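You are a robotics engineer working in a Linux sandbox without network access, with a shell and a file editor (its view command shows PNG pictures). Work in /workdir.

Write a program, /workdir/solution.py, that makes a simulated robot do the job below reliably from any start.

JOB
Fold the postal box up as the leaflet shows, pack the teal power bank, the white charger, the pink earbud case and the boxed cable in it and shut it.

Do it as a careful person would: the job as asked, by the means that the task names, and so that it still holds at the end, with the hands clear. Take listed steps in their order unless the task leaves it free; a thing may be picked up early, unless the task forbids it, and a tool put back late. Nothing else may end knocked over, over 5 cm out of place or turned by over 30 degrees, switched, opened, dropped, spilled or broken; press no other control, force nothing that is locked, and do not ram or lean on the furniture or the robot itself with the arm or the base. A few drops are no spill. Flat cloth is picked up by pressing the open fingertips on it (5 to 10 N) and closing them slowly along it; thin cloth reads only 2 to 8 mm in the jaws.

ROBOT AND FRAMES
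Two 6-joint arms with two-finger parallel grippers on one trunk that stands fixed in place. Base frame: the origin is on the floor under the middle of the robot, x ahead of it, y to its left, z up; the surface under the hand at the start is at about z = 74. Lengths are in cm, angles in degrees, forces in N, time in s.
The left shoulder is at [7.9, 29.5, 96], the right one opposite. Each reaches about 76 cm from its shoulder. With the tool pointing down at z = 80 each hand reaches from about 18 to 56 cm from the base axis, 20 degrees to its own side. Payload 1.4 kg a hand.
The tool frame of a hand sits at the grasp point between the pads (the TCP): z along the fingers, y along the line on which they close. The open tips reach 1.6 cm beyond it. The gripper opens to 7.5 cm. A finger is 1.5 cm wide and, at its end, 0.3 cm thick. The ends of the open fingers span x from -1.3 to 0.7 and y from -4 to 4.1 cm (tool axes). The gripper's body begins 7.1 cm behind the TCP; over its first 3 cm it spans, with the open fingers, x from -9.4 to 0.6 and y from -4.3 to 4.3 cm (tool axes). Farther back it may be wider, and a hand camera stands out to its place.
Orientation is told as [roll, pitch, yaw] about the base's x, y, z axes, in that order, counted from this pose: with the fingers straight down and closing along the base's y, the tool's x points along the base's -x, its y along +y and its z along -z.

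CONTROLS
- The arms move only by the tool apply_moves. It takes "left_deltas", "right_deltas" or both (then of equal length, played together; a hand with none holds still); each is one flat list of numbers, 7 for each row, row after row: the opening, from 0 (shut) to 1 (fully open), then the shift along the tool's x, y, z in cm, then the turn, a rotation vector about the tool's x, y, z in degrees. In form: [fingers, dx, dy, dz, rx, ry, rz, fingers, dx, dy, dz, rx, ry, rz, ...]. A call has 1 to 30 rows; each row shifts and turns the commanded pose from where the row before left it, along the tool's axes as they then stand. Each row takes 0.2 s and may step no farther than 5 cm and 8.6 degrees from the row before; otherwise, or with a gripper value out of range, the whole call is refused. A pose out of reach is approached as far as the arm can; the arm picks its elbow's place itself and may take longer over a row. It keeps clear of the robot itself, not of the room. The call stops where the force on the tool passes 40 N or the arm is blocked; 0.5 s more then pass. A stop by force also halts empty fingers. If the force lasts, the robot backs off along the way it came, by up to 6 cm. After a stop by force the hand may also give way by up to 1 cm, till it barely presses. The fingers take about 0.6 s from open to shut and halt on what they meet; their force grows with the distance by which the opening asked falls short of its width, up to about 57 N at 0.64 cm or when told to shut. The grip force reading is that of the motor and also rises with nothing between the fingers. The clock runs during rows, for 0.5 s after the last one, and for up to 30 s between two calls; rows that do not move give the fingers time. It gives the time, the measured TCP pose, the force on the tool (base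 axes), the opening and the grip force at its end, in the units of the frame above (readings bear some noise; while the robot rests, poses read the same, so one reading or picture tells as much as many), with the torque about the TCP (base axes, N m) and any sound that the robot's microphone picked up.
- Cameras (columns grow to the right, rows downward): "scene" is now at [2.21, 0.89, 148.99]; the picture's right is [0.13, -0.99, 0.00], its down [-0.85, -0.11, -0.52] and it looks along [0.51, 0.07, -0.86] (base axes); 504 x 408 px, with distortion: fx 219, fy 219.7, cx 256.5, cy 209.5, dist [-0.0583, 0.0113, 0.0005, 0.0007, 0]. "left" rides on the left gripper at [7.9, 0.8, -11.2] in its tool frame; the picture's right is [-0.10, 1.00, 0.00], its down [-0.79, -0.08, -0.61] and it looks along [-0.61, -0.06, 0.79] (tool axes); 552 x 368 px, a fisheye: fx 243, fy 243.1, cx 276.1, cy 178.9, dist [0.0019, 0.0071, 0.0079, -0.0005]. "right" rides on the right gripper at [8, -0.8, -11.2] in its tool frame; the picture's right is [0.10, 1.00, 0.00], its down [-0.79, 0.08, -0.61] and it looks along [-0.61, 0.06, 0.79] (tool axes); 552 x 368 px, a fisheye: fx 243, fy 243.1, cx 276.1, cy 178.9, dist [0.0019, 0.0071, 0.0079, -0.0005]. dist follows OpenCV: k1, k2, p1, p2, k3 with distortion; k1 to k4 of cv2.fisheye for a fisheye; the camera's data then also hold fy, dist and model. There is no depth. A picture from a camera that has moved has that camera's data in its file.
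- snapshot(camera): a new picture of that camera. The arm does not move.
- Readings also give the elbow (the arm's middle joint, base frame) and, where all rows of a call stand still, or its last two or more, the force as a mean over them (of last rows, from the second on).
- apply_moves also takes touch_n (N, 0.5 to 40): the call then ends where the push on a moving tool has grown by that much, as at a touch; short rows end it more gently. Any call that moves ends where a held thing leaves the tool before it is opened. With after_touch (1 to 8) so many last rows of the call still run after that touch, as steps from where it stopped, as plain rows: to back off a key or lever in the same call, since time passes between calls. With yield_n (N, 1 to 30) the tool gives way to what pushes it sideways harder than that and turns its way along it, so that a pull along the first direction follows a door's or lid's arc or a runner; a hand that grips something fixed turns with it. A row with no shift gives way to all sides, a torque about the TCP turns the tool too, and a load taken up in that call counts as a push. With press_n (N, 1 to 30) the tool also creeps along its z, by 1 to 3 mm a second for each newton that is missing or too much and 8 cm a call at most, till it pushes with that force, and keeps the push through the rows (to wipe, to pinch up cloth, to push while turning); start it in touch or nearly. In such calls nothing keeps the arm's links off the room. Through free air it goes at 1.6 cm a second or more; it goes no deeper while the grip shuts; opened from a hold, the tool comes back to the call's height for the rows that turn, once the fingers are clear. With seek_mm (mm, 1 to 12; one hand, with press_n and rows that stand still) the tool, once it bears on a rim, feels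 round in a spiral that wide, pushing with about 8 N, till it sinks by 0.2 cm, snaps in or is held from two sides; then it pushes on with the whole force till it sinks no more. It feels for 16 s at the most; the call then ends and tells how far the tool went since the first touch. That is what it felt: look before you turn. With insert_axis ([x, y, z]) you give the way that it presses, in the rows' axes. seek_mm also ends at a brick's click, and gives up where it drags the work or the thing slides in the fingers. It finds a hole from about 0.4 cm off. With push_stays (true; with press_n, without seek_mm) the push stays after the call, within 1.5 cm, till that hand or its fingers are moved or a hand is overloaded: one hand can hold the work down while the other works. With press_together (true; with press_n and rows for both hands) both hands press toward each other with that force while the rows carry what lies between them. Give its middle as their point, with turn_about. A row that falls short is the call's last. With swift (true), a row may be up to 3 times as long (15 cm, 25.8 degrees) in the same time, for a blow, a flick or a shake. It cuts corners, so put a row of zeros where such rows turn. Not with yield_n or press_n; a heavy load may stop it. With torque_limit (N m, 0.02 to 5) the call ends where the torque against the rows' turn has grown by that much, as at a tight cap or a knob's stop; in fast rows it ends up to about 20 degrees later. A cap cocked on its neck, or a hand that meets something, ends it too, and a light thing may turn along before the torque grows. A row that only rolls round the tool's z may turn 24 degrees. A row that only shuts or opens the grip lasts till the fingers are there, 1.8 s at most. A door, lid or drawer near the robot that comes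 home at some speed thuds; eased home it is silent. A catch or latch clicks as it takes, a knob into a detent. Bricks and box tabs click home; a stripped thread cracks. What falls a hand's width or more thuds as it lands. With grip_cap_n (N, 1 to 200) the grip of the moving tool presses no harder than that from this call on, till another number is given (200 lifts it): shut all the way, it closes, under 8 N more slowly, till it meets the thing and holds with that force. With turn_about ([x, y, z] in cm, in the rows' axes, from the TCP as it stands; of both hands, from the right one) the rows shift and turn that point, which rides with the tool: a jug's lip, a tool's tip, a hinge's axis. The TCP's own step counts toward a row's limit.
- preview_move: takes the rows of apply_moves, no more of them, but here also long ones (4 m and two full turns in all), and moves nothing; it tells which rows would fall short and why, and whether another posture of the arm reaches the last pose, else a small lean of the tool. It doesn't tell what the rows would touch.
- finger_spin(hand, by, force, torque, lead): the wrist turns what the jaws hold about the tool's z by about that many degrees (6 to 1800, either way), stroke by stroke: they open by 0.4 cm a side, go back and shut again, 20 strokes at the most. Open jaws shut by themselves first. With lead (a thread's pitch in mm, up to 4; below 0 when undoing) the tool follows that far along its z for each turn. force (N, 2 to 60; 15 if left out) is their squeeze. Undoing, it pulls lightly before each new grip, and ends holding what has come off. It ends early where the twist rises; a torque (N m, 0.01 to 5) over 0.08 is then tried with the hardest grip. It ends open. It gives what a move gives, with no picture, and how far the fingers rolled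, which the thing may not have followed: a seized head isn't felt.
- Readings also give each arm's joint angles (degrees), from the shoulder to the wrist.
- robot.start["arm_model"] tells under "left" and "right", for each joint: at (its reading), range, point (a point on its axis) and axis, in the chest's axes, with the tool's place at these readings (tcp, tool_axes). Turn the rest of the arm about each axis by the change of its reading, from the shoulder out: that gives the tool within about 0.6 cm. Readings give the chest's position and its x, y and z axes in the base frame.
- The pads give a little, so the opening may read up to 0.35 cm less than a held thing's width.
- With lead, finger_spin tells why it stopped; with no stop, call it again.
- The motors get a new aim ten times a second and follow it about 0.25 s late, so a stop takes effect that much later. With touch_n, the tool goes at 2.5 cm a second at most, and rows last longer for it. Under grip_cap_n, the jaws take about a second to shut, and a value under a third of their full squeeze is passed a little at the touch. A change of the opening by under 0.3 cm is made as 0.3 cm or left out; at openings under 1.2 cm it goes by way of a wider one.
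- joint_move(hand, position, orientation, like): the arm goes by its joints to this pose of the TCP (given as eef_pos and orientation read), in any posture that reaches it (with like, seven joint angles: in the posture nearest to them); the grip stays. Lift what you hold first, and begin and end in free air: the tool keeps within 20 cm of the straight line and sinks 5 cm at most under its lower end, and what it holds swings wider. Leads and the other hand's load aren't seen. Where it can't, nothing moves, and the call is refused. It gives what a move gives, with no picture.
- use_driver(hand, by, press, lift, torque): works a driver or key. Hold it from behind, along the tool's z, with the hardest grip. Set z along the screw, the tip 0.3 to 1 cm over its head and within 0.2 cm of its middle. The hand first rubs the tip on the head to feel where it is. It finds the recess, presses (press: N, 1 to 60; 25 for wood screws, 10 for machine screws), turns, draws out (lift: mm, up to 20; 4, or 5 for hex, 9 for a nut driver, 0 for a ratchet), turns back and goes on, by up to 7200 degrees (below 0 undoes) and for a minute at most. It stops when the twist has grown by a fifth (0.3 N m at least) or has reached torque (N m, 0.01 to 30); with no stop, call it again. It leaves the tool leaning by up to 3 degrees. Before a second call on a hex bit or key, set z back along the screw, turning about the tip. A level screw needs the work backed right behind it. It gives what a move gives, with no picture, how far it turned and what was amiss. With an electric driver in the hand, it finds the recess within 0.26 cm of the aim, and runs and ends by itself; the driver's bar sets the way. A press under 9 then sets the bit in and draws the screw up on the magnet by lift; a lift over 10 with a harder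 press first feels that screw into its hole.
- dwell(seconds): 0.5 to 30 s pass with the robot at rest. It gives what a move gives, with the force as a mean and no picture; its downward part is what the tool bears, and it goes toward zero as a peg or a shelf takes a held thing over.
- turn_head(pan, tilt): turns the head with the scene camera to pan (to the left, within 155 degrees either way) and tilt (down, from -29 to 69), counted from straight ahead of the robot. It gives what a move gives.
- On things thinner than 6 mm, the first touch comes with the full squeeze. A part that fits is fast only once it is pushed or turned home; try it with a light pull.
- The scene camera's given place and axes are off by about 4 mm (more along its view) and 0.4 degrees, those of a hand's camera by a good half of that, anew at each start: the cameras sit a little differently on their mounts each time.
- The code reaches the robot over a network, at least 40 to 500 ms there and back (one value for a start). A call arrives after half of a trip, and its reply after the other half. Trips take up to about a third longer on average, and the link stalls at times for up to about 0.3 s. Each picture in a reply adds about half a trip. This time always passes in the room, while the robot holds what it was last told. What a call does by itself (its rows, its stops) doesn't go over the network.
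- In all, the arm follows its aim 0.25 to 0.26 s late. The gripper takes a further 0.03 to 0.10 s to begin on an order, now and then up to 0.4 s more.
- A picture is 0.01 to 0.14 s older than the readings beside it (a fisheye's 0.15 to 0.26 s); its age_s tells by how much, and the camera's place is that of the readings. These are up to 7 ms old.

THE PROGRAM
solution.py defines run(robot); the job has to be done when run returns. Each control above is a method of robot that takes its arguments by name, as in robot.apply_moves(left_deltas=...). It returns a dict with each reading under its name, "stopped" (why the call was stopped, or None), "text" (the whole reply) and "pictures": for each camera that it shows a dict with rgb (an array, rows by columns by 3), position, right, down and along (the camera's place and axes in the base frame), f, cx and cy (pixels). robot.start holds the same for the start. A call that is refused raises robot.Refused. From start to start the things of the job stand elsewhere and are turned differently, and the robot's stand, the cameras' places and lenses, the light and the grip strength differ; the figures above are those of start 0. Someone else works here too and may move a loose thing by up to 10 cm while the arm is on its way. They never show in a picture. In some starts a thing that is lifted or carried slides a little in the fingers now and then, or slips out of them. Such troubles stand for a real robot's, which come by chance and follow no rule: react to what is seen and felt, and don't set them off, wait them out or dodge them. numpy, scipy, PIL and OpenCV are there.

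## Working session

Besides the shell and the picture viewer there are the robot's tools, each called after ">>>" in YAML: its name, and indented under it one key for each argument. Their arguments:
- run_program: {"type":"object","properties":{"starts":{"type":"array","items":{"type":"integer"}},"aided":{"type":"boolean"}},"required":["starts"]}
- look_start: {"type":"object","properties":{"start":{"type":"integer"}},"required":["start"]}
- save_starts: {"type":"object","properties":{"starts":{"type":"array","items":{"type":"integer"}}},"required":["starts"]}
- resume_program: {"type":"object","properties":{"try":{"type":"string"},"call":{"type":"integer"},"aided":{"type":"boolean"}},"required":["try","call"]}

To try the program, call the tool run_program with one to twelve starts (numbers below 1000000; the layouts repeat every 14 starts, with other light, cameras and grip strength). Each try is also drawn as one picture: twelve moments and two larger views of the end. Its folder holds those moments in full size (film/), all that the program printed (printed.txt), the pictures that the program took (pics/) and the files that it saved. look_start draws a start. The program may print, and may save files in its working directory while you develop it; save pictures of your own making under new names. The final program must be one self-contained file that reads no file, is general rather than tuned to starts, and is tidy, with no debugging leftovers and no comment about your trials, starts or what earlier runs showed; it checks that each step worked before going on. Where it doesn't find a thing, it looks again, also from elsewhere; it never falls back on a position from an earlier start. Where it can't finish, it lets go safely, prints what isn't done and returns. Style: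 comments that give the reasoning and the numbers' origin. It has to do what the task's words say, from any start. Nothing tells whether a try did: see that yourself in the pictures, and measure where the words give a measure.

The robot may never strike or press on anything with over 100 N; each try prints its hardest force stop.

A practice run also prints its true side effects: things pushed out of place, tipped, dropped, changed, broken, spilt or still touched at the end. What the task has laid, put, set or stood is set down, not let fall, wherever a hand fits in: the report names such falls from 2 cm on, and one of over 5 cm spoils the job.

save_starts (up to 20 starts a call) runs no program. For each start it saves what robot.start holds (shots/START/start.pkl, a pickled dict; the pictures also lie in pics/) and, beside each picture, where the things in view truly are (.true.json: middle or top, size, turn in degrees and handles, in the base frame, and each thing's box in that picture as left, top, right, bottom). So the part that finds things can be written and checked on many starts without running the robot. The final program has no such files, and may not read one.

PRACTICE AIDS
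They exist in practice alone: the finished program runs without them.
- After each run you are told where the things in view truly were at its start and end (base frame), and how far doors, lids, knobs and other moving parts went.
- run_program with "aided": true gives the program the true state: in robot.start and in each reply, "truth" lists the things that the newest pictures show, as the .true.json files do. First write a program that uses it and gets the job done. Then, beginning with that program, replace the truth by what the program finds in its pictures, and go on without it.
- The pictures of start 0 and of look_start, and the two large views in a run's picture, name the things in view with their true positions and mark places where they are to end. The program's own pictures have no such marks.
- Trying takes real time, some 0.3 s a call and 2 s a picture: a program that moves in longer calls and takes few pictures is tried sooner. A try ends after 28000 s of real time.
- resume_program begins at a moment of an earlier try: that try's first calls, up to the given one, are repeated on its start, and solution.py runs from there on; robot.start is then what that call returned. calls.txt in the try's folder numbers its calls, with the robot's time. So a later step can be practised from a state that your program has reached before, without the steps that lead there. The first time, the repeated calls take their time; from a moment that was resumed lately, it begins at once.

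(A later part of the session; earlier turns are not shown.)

>>> run_program:
  starts: [0]
  aided: true

```text
start 0: the program ran to its end; ended at 414 s after 582 calls; force stops 1, the hardest at 40 N; side effects: return box is still touched; picture: runs/044_start0/film.png
truly, at the start (base frame, cm): postal box middle [42.1, -12.9, 74.1], turned 176.0 degrees; teal power bank middle [62.7, 11.8, 75.7], turned 148.0 degrees; postal box inside top [42.0, -13.1, 74.3], turned 176.0 degrees; white charger middle [55.9, 16.0, 75.7], turned 148.0 degrees; pink earbud case middle [49.6, 20.0, 75.7], turned 148.0 degrees; boxed cable middle [42.8, 24.2, 75.6], turned 148.0 degrees; postal box right side middle [30.5, -12.1, 74.1], turned to 0.0 degrees (shut 90.0, open 0.0); postal box right front ear middle [31.3, -0.9, 74.1], turned to -0.0 degrees (shut 90.0, open 0.0); postal box front wall middle [42.8, -1.8, 74.1], turned to -0.0 degrees (shut 90.0, open 0.0); postal box wall top middle [43.0, 0.9, 74.1], turned to -0.0 degrees (shut 90.0, open 0.0); postal box inner wall middle [43.2, 3.6, 74.1], turned to 0.0 degrees (shut 90.0, open 0.0); postal box right back ear middle [29.8, -23.1, 74.1], turned to 0.0 degrees (shut 90.0, open 0.0); postal box back wall middle [41.3, -23.9, 74.1], turned to -0.0 degrees (shut 90.0, open 0.0); work tray middle [52.9, 18.4, 74.3], turned 148.0 degrees; postal box left side middle [53.6, -13.7, 74.1], turned to 0.0 degrees (shut 90.0, open 0.0); postal box left front ear middle [54.4, -2.5, 74.1], turned to -0.0 degrees (shut 90.0, open 0.0)
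truly, at the end (base frame, cm): postal box middle [49.3, -13.1, 74.1], turned -175.0 degrees; teal power bank middle [62.7, 11.8, 75.7], turned 148.0 degrees; postal box inside top [49.3, -13.3, 74.3], turned -175.0 degrees; white charger middle [55.9, 16.0, 75.7], turned 148.0 degrees; pink earbud case middle [49.6, 20.0, 75.7], turned 148.0 degrees; boxed cable middle [42.8, 24.2, 75.6], turned 148.0 degrees; postal box right side middle [38.2, -14.0, 75.4], turned to 32.0 degrees (shut 90.0, open 0.0); postal box right front ear middle [37.3, -2.8, 75.4], turned to 0.0 degrees (shut 90.0, open 0.0); postal box right back ear middle [39.1, -25.0, 75.4], turned to 0.3 degrees (shut 90.0, open 0.0); postal box front wall middle [48.4, -2.1, 74.2], turned to 0.1 degrees (shut 90.0, open 0.0); postal box back wall middle [50.2, -24.2, 74.1], turned to 0.1 degrees (shut 90.0, open 0.0); postal box wall top middle [48.2, 0.6, 74.2], turned to -0.2 degrees (shut 90.0, open 0.0); postal box inner wall middle [48.0, 3.3, 74.2], turned to -0.1 degrees (shut 90.0, open 0.0); postal box left side middle [60.9, -12.2, 74.2], turned to 0.3 degrees (shut 90.0, open 0.0); postal box left front ear middle [59.9, -1.0, 74.2], turned to 0.4 degrees (shut 90.0, open 0.0); postal box left back ear middle [61.7, -23.2, 74.2], turned to 0.2 degrees (shut 90.0, open 0.0)
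truly, parts that move: postal box right side turns from 90 (shut) to 0 (open) degrees: 0 at the start, 0 to 95.2 on the way, 32 at the end; postal box right front ear turns from 90 (shut) to 0 (open) degrees: -0 at the start, -0 to 0.1 on the way, 0 at the end; postal box front wall turns from 90 (shut) to 0 (open) degrees: -0 at the start, -0 to 0.8 on the way, 0.1 at the end; postal box wall top turns from 90 (shut) to 0 (open) degrees: -0 at the start, -0.2 to -0 on the way, -0.2 at the end; postal box inner wall turns from 90 (shut) to 0 (open) degrees: 0 at the start, -0.1 to 0 on the way, -0.1 at the end; postal box right back ear turns from 90 (shut) to 0 (open) degrees: 0 at the start, 0 to 0.4 on the way, 0.3 at the end; postal box back wall turns from 90 (shut) to 0 (open) degrees: -0 at the start, -0.4 to 0.3 on the way, 0.1 at the end; postal box left side turns from 90 (shut) to 0 (open) degrees: 0 at the start, 0 to 0.3 on the way, 0.3 at the end
N24; peak 70
   STOP right hand out of reach, approached as far as the arm can: row 1 (row 1: joint 4 at its end (1 is at the shoulder); short by 0.9 cm and 0.0 degrees)
      -> 33 expected 34
   STOP right hand out of reach, approached as far as the arm can: row 2 (row 2: joint 4 at its end (1 is at the shoulder); short by 0.8 cm and 2.0 degrees)
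near side from 32.8 d2.9 z0.7 r4:33 g0 w7.5 N7; r4:33 g0 w6.9 N8; r4:33 g0 w6.9 N22; r4:33 g8 w6.8 N25; r4:34 g6 w6.5 N24; r4:35 g10 w6.2 N22; r10:43 g1 w6.1 N22; r10:44 g4 w5.8 N20; r14:48 g0 w5.7 N22; r14:49 g8 w5.5 N23; r17:54 g4 w5.5 N23; r17:53 g5 w5.1 N21; r21:57 g0 w5.0 N22; r21:57 g6 w4.9 N22; r24:61 g2 w4.8 N22; r24:60 g6 w4.6 N22; r28:64 g4 w4.6 N22; r28:64 g3 w4.5 N21; r28:61 g5 w4.2 N19; r28:61 g11 w4.0 N20; r28:62 g21 w3.9 N20; r28:67 g16 w3.2 N24; r28:68 g16 w3.2 N24; r28:70 g21 w2.9 N24; r28:76 g14 w2.3 N27; peak 134
   STOP stopped in row 2 (right hand): the force on the tool passed its limit at 40 N (the readings are from after the stop); the commanded pose is now the me
      -> 41 expected 71
   STOP right hand out of reach, approached as far as the arm can: row 1 (row 1: joint 4 at its end (1 is at the shoulder); short by 2.6 cm and 0.0 degrees)
near side from 40.9 d3.2 z0.1 r4:40 g0 w7.5 N11; r4:43 g1 w7.0 N8; r4:43 g1 w7.0 N23; r4:47 g4 w6.8 N21; r4:51 g2 w6.4 N24; r4:55 g2 w6.0 N23; r4:59 g1 w5.8 N23; r4:64 g2 w5.4 N24; r4:68 g0 w5.1 N25; r4:72 g0 w4.8 N23; r4:75 g0 w4.5 N25; r4:80 g1 w4.1 N23; r4:84 g0 w3.8 N23; r4:87 g0 w3.5 N23; r4:91 g0 w3.2 N25; r4:95 g6 w3.0 N24; peak 41
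  v15 r 0.42 at 49.2,-10.3,9 err[-0.   3.1  3.6] [-0.4 -6.  -1.5] [-0.3  0.3 -0.6] near side 41/52
      -> 52 expected 41
   STOP right hand out of reach, approached as far as the arm can: row 2 (row 2: joint 4 at its end (1 is at the shoulder); short by 0.6 cm and 1.0 degrees)
near side from 52.4 d3.9 z-0.3 r4:16 g0 w7.5 N11; r4:19 g0 w6.9 N7; r4:19 g0 w6.9 N23; r4:21 g0 w6.6 N23; r4:24 g0 w6.3 N22; r4:28 g0 w5.9 N22; r4:32 g0 w5.6 N25; r4:32 g0 w5.2 N24; r4:32 g0 w5.2 N23; r4:32 g0 w4.7 N21; r4:32 g0 w4.4 N22; r4:32 g0 w4.0 N23; r4:32 g0 w3.7 N23; r4:32 g0 w3.7 N24; r4:32 g0 w3.2 N23; r4:32 g0 w2.8 N23; r12:32 g0 w2.8 N18; r20:32 g0 w2.8 N9; r20:32 g0 w2.5 N26; peak 150
   STOP right hand out of reach, approached as far as the arm can: row 1 (row 1: joint 4 at its end (1 is at the shoulder); short by 1.9 cm and 0.0 degrees)
      -> 32 expected 80
    ([49.3, -13.1, 74.1], 5, 0) {'near side': 32, 'near wing': 88}
```

```bash
cd /workdir; ls; ls src dev tmp | head -80; wc -l src/*.py; cat mk.sh
```

```text
__pycache__
dev
mk.sh
pics
runs
shots
solution.py
src
start0
tmp
dev:
cam.py
crop.py
dims.py
e_preview.py
e_twohand.py
kin.py
lay.py
lib0.py
lib1.py
lib2.py
reach1.py
refit.py
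selfc.pkl
selfc.py
sheet.py
stiff.py
tsee.py

src:
a_geom.py
b_see.py
c_move.py
d_crease.py
y_dev.py

tmp:
a.py
all0.png
all1.png
d_old.py
e.py
l1.png
l2.png
o.png
s0_left.png
s0_right.png
s0_scene.png
   98 src/a_geom.py
  288 src/b_see.py
  114 src/c_move.py
  208 src/d_crease.py
   71 src/y_dev.py
  779 total
#!/bin/bash
# mk.sh experiment.py : builds solution.py from the parts and an experiment
cd /workdir; cat src/[a-x]_*.py src/y_dev.py $1 > solution.py; python -m py_compile solution.py
```

```bash
cd /workdir; cat src/a_geom.py src/b_see.py
```

```text
import cv2
import numpy as np
from scipy import ndimage
from scipy.spatial.transform import Rotation

# ---------------------------------------------------------------- geometry

X, Y, Z = np.eye(3)
TABLE = 74.0            # height of the work surface, as the task gives it
TIP = 1.6               # the fingertips reach this far beyond the TCP
SPAN = 7.5              # full opening of the gripper
DOWN = np.diag([-1., 1., -1.])      # tool axes at orientation [0, 0, 0]
SHOULDER = {'left': np.array([6., 30., 96.]), 'right': np.array([6., -30., 96.])}


def sin(deg):
    return np.sin(np.radians(deg))


def cos(deg):
    return np.cos(np.radians(deg))


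def unit(v):
    return v / np.maximum(np.linalg.norm(v, axis=-1, keepdims=True), 1e-9)


def turn(vector):
    """Rotation matrix of a rotation vector given in degrees."""
    return Rotation.from_rotvec(vector, degrees=True).as_matrix()


def turn_of(matrix):
    return Rotation.from_matrix(matrix).as_rotvec(degrees=True)


def wrist(hand, p, R):
    """The wrist's centre, from the first joint's axis (lengths from arm_model)."""
    return p - 16.63 * R[:, 2] - 4.4 * R[:, 0] - SHOULDER[hand]


def joints(hand, p, R):
    """Joint angles for a tool pose, the reach that the arm has left (cm), and each joint's
    line as a point and an axis."""
    side = 1 if hand == 'right' else -1
    w, z = wrist(hand, p, R), R[:, 2]
    out = unit(w * [1, 1, 0])
    across = np.cross(Z, out)
    pitch = np.degrees(np.arctan2(z @ out, z[2])) % 360
    sway = np.degrees(np.arcsin(np.clip(z @ across, -1, 1)))
    x, h = w @ out - 2 - 7.38 * sin(pitch), w[2] - 7.38 * cos(pitch)
    upper, fore, far = 26.4, 25.22, np.hypot(x, h)
    bend = np.degrees(np.arccos(np.clip((far**2 - upper**2 - fore**2) / (2 * upper * fore), -1, 1)))
    lift = np.degrees(np.arctan2(x, h) - np.arctan2(fore * sin(bend), upper + fore * cos(bend)))
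    front = cos(pitch) * out - sin(pitch) * Z
    roll = np.degrees(np.arctan2(front @ R[:, 1], front @ R[:, 0]))
    angles = [side * np.degrees(np.arctan2(w[1], w[0])), lift, bend + 13.75,
              pitch - lift - bend - 13.75, 90 - side * sway, -side * roll]
    points = [0 * Z, 2 * out, (2 + upper * sin(lift)) * out + upper * cos(lift) * Z, (2 + x) * out + h * Z, w, w]
    return np.array(angles), upper + fore - far, (SHOULDER[hand] + points, np.array([Z, across, across, across, front, z]))


def pushing(hand, p, R, point, force):
    """The pose to ask for so that the soft arm stays at (p, R) while its `point` exerts `force`."""
    points, axes = joints(hand, p, R)[2]
    torques = np.sum(axes * np.cross(point - points, force), axis=1) / 100
    # degrees per N m, from the lag of the readings behind the command under load
    spins = axes * (torques * [0.16, 0.14, 0.17, 1.9, 1.9, 1.9])[:, None]
    return p + np.radians(np.cross(spins, p - points).sum(axis=0)), turn(spins.sum(axis=0)) @ R


def ease(hand, p, R):
    """Degrees between a pose and the nearest joint limit; negative if out of reach."""
    q, spare, _ = joints(hand, p, R)
    if spare <= 0:
        return 5 * spare
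    return min(np.min(q - [-148, -88, 14, -88, 2, -118]), np.min([173, 118, 175, 88, 178, 118] - q))

# Balls that stand for an arm where the robot keeps the two apart, fitted to preview_move's
# answers: link (0 forearm, 1 wrist, 2 hand), centre in that link's axes, radius.
BALLS = np.array([(0, -2.8, 5.6, 2, 1.9), (0, -8, 0, 4, 3.5), (0, 1.7, 0, -1.1, 4.7), (1, -5.4, 0, -3.1, 3.2),
                  (1, 0.4, 0, 6.7, 3.4), (1, -1.9, 0, -0.4, 3.6), (2, -4.7, 0, -15.1, 3.3), (2, -8, 0, -9.6, 2.6),
                  (2, -6.7, 5.3, -9, 1.2), (2, -6.7, -5.3, -9, 1.2), (2, -2.6, 0, -6.3, 2.8), (2, 0, 0, 0.5, 1.3),
                  (2, 8.5, 0, -12, 2), (2, 3.9, 0, -12, 1.2)])


def balls(hand, p, R):
    points, axes = joints(hand, p, R)[2]
    links = [(points[k], np.c_[a, axes[1], np.cross(a, axes[1])])
             for k in (3, 4) for a in [unit(points[k] - points[k - 1])]] + [(p, R)]
    return np.array([links[int(b[0])][0] + links[int(b[0])][1] @ b[1:4] for b in BALLS])


def gap(one, other):
    """Room (cm) between two arms, each given by its balls; `other` may hold many poses."""
    return np.min(np.linalg.norm(one[:, None] - other[..., None, :, :], axis=-1) - BALLS[:, 4] - BALLS[:, 4:])



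# ---------------------------------------------------------------- the blank
# Its own frame: origin on the table under the middle of the floor panel, u across (away
# from the robot), v along it toward the front wall, z up. Sizes in cm, read off rectified
# pictures of the flat blank. A panel: parent, a point of its crease, outward way, outline.

CARD = 0.27


def mirrored(half):
    return half + [(-u, v) for u, v in reversed(half)]


PANELS = {
    'floor': (None, (0, 0), (0, 1), mirrored([(9.15, -8.68), (9.15, 8.64)])),
    'front wall': ('floor', (0, 8.64), (0, 1), mirrored([(9.3, 8.64), (9.3, 13.44)])),
    'wall top': ('front wall', (0, 13.44), (0, 1), mirrored([(9.0, 13.44), (9.0, 14.12)])),
    'inner wall': ('wall top', (0, 14.12), (0, 1), mirrored(
        [(9.0, 14.12), (8.67, 18.62), (6.8, 18.62), (6.6, 18.95), (3.6, 18.95), (3.4, 18.62)])),
    'back wall': ('floor', (0, -8.68), (0, -1), mirrored([(9.3, -8.68), (9.3, -13.49)])),
    'lid': ('back wall', (0, -13.49), (0, -1), mirrored([(8.85, -13.49), (8.85, -29.8)])),
    'tuck': ('lid', (0, -29.8), (0, -1), mirrored([(8.35, -29.8), (7.1, -33.9)])),
}
for _end, _s in (('near', -1), ('far', 1)):
    for _name, _parent, _crease, _out, _outline in (
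            ('side', 'floor', (9.15, 0), (_s, 0), [(9.15, -8.4), (14.0, -8.4), (14.0, 8.3), (9.15, 8.3)]),
            ('front ear', _end + ' side', (11.6, 8.31), (0, 1),
             [(9.6, 8.3), (13.85, 8.3), (13.85, 12.1), (12.8, 14.2), (9.6, 14.2)]),
            ('back ear', _end + ' side', (11.6, -8.31), (0, -1),
             [(9.6, -8.4), (13.85, -8.4), (13.85, -12.0), (12.8, -14.0), (9.6, -14.0)]),
            ('wing', 'lid', (8.74, -22.5), (_s, 0),
             [(8.74, -14.15), (10.25, -14.9), (11.25, -16.0), (12.7, -18.6), (12.7, -27.67), (8.74, -29.1)])):
        PANELS[f'{_end} {_name}'] = (_parent, (_s * _crease[0], _crease[1]), _out,
                                     [(_s * u, v) for u, v in _outline])


def rim(outline, step=0.7):
    """Points round a flat outline, at half the card's thickness, and their tangents."""
    corners = np.array([(u, v, CARD / 2) for u, v in outline])
    points, tangents = [], []
    for a, b in zip(corners, np.roll(corners, -1, axis=0)):
        n = max(1, round(np.linalg.norm(b - a) / step))
        points += [a + (b - a) * (i + 0.5) / n for i in range(n)]
        tangents += [unit(b - a)] * n
    return np.array(points), np.array(tangents)


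RIMS = {name: rim(panel[3]) for name, panel in PANELS.items()}
OWNER = np.concatenate([[k] * len(RIMS[name][0]) for k, name in enumerate(PANELS)])
# creases show as darker lines; the wall top's two lie too close together to tell apart
LINED = np.concatenate([(abs((RIMS[name][0][:, :2] - crease) @ out) < 0.12) & (name not in ('floor', 'wall top', 'inner wall'))
                        for name, (_, crease, out, _) in PANELS.items()])


class Blank:
    """Where the blank is believed to lie, and how far each crease is bent."""

    def __init__(self, x, y, yaw, bent=None):
        self.x, self.y, self.yaw = x, y, yaw
        self.bent = dict(bent or dict.fromkeys(PANELS, 0.))

    def axes(self):
        return turn(Z * self.yaw)

    def world(self, point):
        return np.asarray(point, float) @ self.axes().T + [self.x, self.y, TABLE]

    def local(self, point):
        return (point - np.array([self.x, self.y, TABLE])) @ self.axes()

    def frames(self):
        """For each panel, the turn and shift that take flat coordinates to the base frame."""
        frames = {None: (self.axes(), self.world([0, 0, 0]))}
        for name, (parent, crease, out, _) in PANELS.items():
            R, t = frames[parent]
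            pivot, bend = np.array([*crease, CARD / 2]), turn(np.cross([*out, 0], Z) * self.bent[name])
            frames[name] = (R @ bend, t + R @ (pivot - bend @ pivot))
        return frames

    def rims(self):
        """For each panel: its rim's points, their tangents and its normal, in the base frame."""
        frames = self.frames()
        return [(points @ frames[name][0].T + frames[name][1], tangents @ frames[name][0].T,
                 np.tile(frames[name][0][:, 2], (len(points), 1))) for name, (points, tangents) in RIMS.items()]


# ---------------------------------------------------------------- pictures

APEX = (0.46, 0.19)      # where a fingertip's point shows: tool x, and y beyond the pad


def sample(image, uv, order=1):
    return ndimage.map_coordinates(image, [uv[..., 1], uv[..., 0]], order=order)


class View:
    """One picture. A hand's camera rides on the tool, whose true pose differs from the one
    read by a turn `skew` (degrees) about the TCP and a shift `slip` (cm); the camera sits
    `mount` (cm, tool axes) off its given place."""

    def __init__(self, picture, tool=None, opening=SPAN, skew=(0, 0, 0), slip=(0, 0, 0), mount=(0, 0, 0)):
        self.picture, self.tool, self.opening = picture, tool, opening
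        self.skew, self.slip, self.mount = (np.array(v, float) for v in (skew, slip, mount))
        self.rgb = np.asarray(picture['rgb'], np.float32)
        log = np.log(cv2.GaussianBlur(self.rgb, (0, 0), 0.8) + 2)
        # log(red / blue) ignores shadows; it is about 0.28 higher on card than on the table
        self.brown = log[..., 0] - log[..., 2]
        self.light = log.mean(axis=2)

    def camera(self):
        axes = np.array([self.picture[k] for k in ('right', 'down', 'along')], float).T
        place = np.array(self.picture['position'], float)
        if self.tool is None:
            return place, axes
        E = turn(self.skew)
        return self.tool[0] + self.slip + E @ (place - self.tool[0] + self.tool[1] @ self.mount), E @ axes

    def project(self, points):
        place, axes = self.camera()
        c, k = self.picture, self.picture['dist']
        x, y, z = np.moveaxis((points - place) @ axes, -1, 0)
        if c['model'] == 'fisheye':
            r = np.maximum(np.hypot(x, y), 1e-9)
            angle = np.arctan2(r, z)
            a2 = np.minimum(angle**2, 2.)
            gain = angle / r * (1 + a2 * (k[0] + a2 * (k[1] + a2 * (k[2] + a2 * k[3]))))
            x, y = x * gain, y * gain
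        else:
            x, y = x / np.maximum(z, 1.), y / np.maximum(z, 1.)
            r2 = np.minimum(x * x + y * y, 4.)
            gain = 1 + r2 * (k[0] + r2 * (k[1] + r2 * k[4]))
            x, y = (x * gain + 2 * k[2] * x * y + k[3] * (r2 + 2 * x * x),
                    y * gain + k[2] * (r2 + 2 * y * y) + 2 * k[3] * x * y)
        return np.stack([c['f'] * x + c['cx'], c['fy'] * y + c['cy']], axis=-1)

    def shows(self, points):
        """Whether points lie in the picture and are not behind the camera's own gripper."""
        uv = self.project(points)
        h, w = self.light.shape
        seen = (uv.min(axis=-1) > 3) & (uv[..., 0] < w - 4) & (uv[..., 1] < h - 4)
        if self.tool is None:
            return seen
        seen &= np.hypot(uv[..., 0] - self.picture['cx'], uv[..., 1] - self.picture['cy']) < 262
        R, p = turn(self.skew) @ self.tool[1], self.tool[0] + self.slip
        eye, ray = (self.camera()[0] - p) @ R, (points - self.camera()[0]) @ R
        # a finger is a wedge that grows from its tip to 10 cm by 2 cm at its root
        for depth in np.arange(0, 9, 0.5):
            t = (TIP - depth - eye[2]) / np.maximum(ray[..., 2], 1e-9)
            x, y = eye[0] + t * ray[..., 0], abs(eye[1] + t * ray[..., 1]) - self.opening / 2
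            seen &= ~((t < 1) & (x < 1.2) & (x > -1.2 - depth) & (y > -0.25) & (y < 0.6 + 0.22 * depth))
        return seen & ((uv[..., 1] < 244) | (abs(uv[..., 0] - self.picture['cx']) > 165))    # the gripper's body

    def find_mount(self):
        """The camera's offset on the open gripper, from where the fingertips show; or None."""
        p, R = self.tool
        tips = p + self.slip + np.array([[APEX[0], s * (self.opening / 2 + APEX[1]), TIP] for s in (-1, 1)]) @ (turn(self.skew) @ R).T
        found = []
        for u, v in self.project(tips):
            patch = cv2.resize(cv2.getRectSubPix(self.rgb.mean(axis=2), (40, 40), (u, v + 6)), (160, 160))
            dark, bright = np.percentile(patch[110:], 15), np.median(patch[:20])
            labels, _ = ndimage.label(patch < (dark + bright) / 2)
            rows, columns = np.nonzero(labels == np.argmax(np.bincount(labels[140:].ravel())[1:]) + 1) if labels[140:].any() else ((), ())
            if bright < dark + 25 or len(rows) == 0 or rows.min() < 8:
                return None
            top = rows < rows.min() + 10
            found.append([u + (columns[top].mean() - 79.5) / 4, v + 6 + (rows[top].mean() - 79.5) / 4])
        self.found = np.array(found)  #D
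        axes = turn(self.skew) @ R
        J = np.stack([(self.project(tips - 0.1 * a) - self.project(tips)).ravel() / 0.1 for a in axes.T], axis=1)
        miss = (found - self.project(tips)).ravel()
        offset = np.linalg.solve(J.T @ J + 2 * np.eye(3), J.T @ miss)
        return self.mount + offset if np.abs(miss - J @ offset).max() < 1.2 else None

    def flat(self, blank, us, vs):
        """Colour and visibility on a grid of the table, laid out along the blank's axes."""
        grid = blank.world(np.stack([*np.meshgrid(us, vs, indexing='ij'), np.full((len(us), len(vs)), CARD)], -1))
        uv = self.project(grid)
        return sample(self.brown, uv), self.shows(grid) & (sample(self.light, uv) > np.log(35))


def card_level(brown):
    """The value of `brown` that parts card from table: midway between the two heaps."""
    counts = ndimage.gaussian_filter1d(np.histogram(brown, bins=80, range=(0, 0.8))[0].astype(float), 3)
    pairs = np.sqrt(counts[:-28] * counts[28:])
    peaks = np.flatnonzero((pairs == ndimage.maximum_filter1d(pairs, 9)) & (pairs >= 0.4 * pairs.max()))
    return 0.145 + 0.01 * peaks[-1]     # the floor and the table make a greyer pair


def search(view, blank, reach, turns):
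    """Slide and turn the blank's silhouette over the table to where it covers most card."""
    cell = 0.4
    us, vs = np.arange(-20 - reach, 20 + reach, cell), np.arange(-40 - reach, 26 + reach, cell)
    pad, eye, best = round(reach / cell), blank.local(view.camera()[0]), None
    shape = np.zeros((len(us) - 2 * pad, len(vs) - 2 * pad), np.uint8)
    for points, _, _ in blank.rims():
        p = blank.local(points)
        p = eye + (p - eye) * ((CARD - eye[2]) / np.minimum(p[:, 2:] - eye[2], -1.))
        cv2.fillPoly(shape, [np.round((p[:, 1::-1] - [vs[pad], us[pad]]) / cell).astype(np.int32)], 1)
    level = None
    for extra in sorted(turns, key=abs):
        trial = Blank(blank.x, blank.y, blank.yaw + extra, blank.bent)
        brown, seen = view.flat(trial, us, vs)
        level = level or card_level(brown[seen])
        card = (brown > level) & (brown < level + 0.4)
        votes = np.where(seen, np.where(card, 1., np.where(abs(brown - level + 0.1) < 0.12, -1., -0.2)), 0.)
        score = cv2.matchTemplate(votes.astype(np.float32), shape.astype(np.float32), cv2.TM_CCORR)
        i, j = np.unravel_index(np.argmax(score), score.shape)
        if best is None or score[i, j] > best[0]:
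            best = score[i, j], trial.world([(i - pad) * cell, (j - pad) * cell, 0]), trial.yaw
    return Blank(*best[1][:2], best[2], blank.bent), best[0] * cell**2


def marks(view, blank):
    """The rim points that this picture should show: on the outline against the table, or on
    a crease line. Gives their numbers, the face (+1 or -1) on which they show, their pixels,
    their normals there and, for a line, half its width in pixels."""
    rims, eye = blank.rims(), view.camera()[0]
    shown = np.zeros(view.light.shape, np.uint8)
    raised = [np.ptp(points[:, 2]) > 0.8 or points[0, 2] > TABLE + 1 for points, _, _ in rims]
    for k in sorted(range(len(rims)), key=lambda k: (raised[k], -np.linalg.norm(rims[k][0].mean(axis=0) - eye))):
        cv2.fillPoly(shown, [np.round(view.project(rims[k][0])).astype(np.int32)], 1 + int(raised[k]))
    points, tangents, normals = (np.concatenate(part) for part in zip(*rims))
    uv = view.project(points)
    across = unit(view.project(points + 0.1 * tangents) - uv)[:, ::-1] * [1, -1]
    ahead, behind = (np.array([sample(shown, uv + k * s * across, 0) for k in (3, 5, 7)]) for s in (1, -1))
    outline = ~ahead.any(axis=0) & (behind[0] > 0) | ~behind.any(axis=0) & (ahead[0] > 0)
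    across = across * np.where(ahead.any(axis=0), -1, 1)[:, None]
    width = abs(np.sum((view.project(points + 0.45 * np.cross(normals, tangents)) - uv) * across, axis=1))
    line = LINED & (ahead[1] == 1) & (behind[1] == 1) & (width > 2.2)
    face = np.where(line, 1, np.sign(np.sum((view.project(points + normals * CARD / 2) - uv) * across, axis=1)))
    keep = np.flatnonzero((outline | line) & view.shows(points))
    uv = view.project(points + normals * face[:, None] * CARD / 2)
    return keep, face[keep], uv[keep], across[keep], (width * line)[keep]


def match(view, uv, across, width, reach):
    """How far along its normal each mark finds its edge or line, and whether it does."""
    offsets = np.arange(-reach, reach + 1.)
    path, normal = uv[:, None] + offsets[:, None] * across[:, None], across[:, None]
    step = np.mean([sample(view.brown, path - k * normal) - sample(view.brown, path + k * normal) for k in (1, 2, 3)], axis=0)
    step *= np.minimum(sample(view.light, path - 3 * normal), sample(view.light, path + 3 * normal)) > np.log(35)
    wide = normal * width[:, None, None]
    left, middle, right = (np.mean([sample(view.light, path + s * wide + t * wide[..., ::-1] * [1, -1])
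                                    for t in (-1, -0.5, 0, 0.5, 1)], axis=0) for s in (-1, 0, 1))
    # a crease is some 6 % darker than the card on both sides; scaled to count like an edge
    groove = 4.5 * ((left + right) / 2 - middle - 0.3 * abs(left - right))
    step = np.where(width[:, None] > 0, groove * (groove < 0.8), step)
    at = np.argmax(np.minimum(step, 0.35) * (1 - 0.4 * (offsets / reach)**2), axis=1)
    near = np.clip(at[:, None] + np.arange(-2, 3), 0, 2 * reach)
    top = np.take_along_axis(step, near, axis=1)
    weight = np.maximum(top - 0.6 * top.max(axis=1, keepdims=True), 1e-6)
    return np.sum(weight * near, axis=1) / weight.sum(axis=1) - reach, top.max(axis=1) > 0.11


def fit(view, blank, loose=None, shift=2., twist=4., skew=1.5, reaches=(14, 9, 5, 3, 3)):
    """Pull the blank's outline onto the picture's edges. This moves the blank, bends the
    creases named in `loose` and, for a hand's camera, corrects the view's skew and slip; the
    other arguments say how far off each may be. Gives the blank and the share that matched."""
    loose = loose or {}
    start = np.array([blank.x, blank.y, blank.yaw, *view.skew, *view.slip, *(blank.bent[n] for n in loose)])
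    spread = np.array([shift, shift, twist, skew, skew, skew, 0.3, 0.3, 0.4, *loose.values()])

    def apply(x):
        view.skew, view.slip = x[3:6], x[6:9]
        return Blank(*x[:3], {**blank.bent, **dict(zip(loose, x[9:]))})

    def pixels(x):
        points, _, normals = (np.concatenate(part)[keep] for part in zip(*apply(x).rims()))
        return np.sum(view.project(points + normals * face[:, None] * CARD / 2) * across, axis=1)

    x, share = start.copy(), 0.
    for reach in reaches:
        keep, face, uv, across, width = marks(view, apply(x))
        miss, found = match(view, uv, across, width, reach)
        if found.sum() < 15:
            return apply(start), 0.
        here = pixels(x)
        J = np.stack([(pixels(x + 0.02 * d) - here) / 0.02 for d in np.diag(spread)], axis=1)
        move = np.zeros(len(x))
        for scale in np.array([0.6, 0.4, 0.25, 0.2, 0.2]) * reach:
            # neighbours err alike, so a point counts as if it were good to 1.5 pixels only
            weight = found / (1 + ((miss - J @ move) / scale)**2)**2 / 1.5**2
            move = np.linalg.solve(J.T @ (J * weight[:, None]) + np.eye(len(x)),
                                   J.T @ (weight * miss) + (start - x) / spread)
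        x = x + move * spread
        share = np.mean(found & (abs(miss - J @ move) < 1.5))
    return apply(x), share
```

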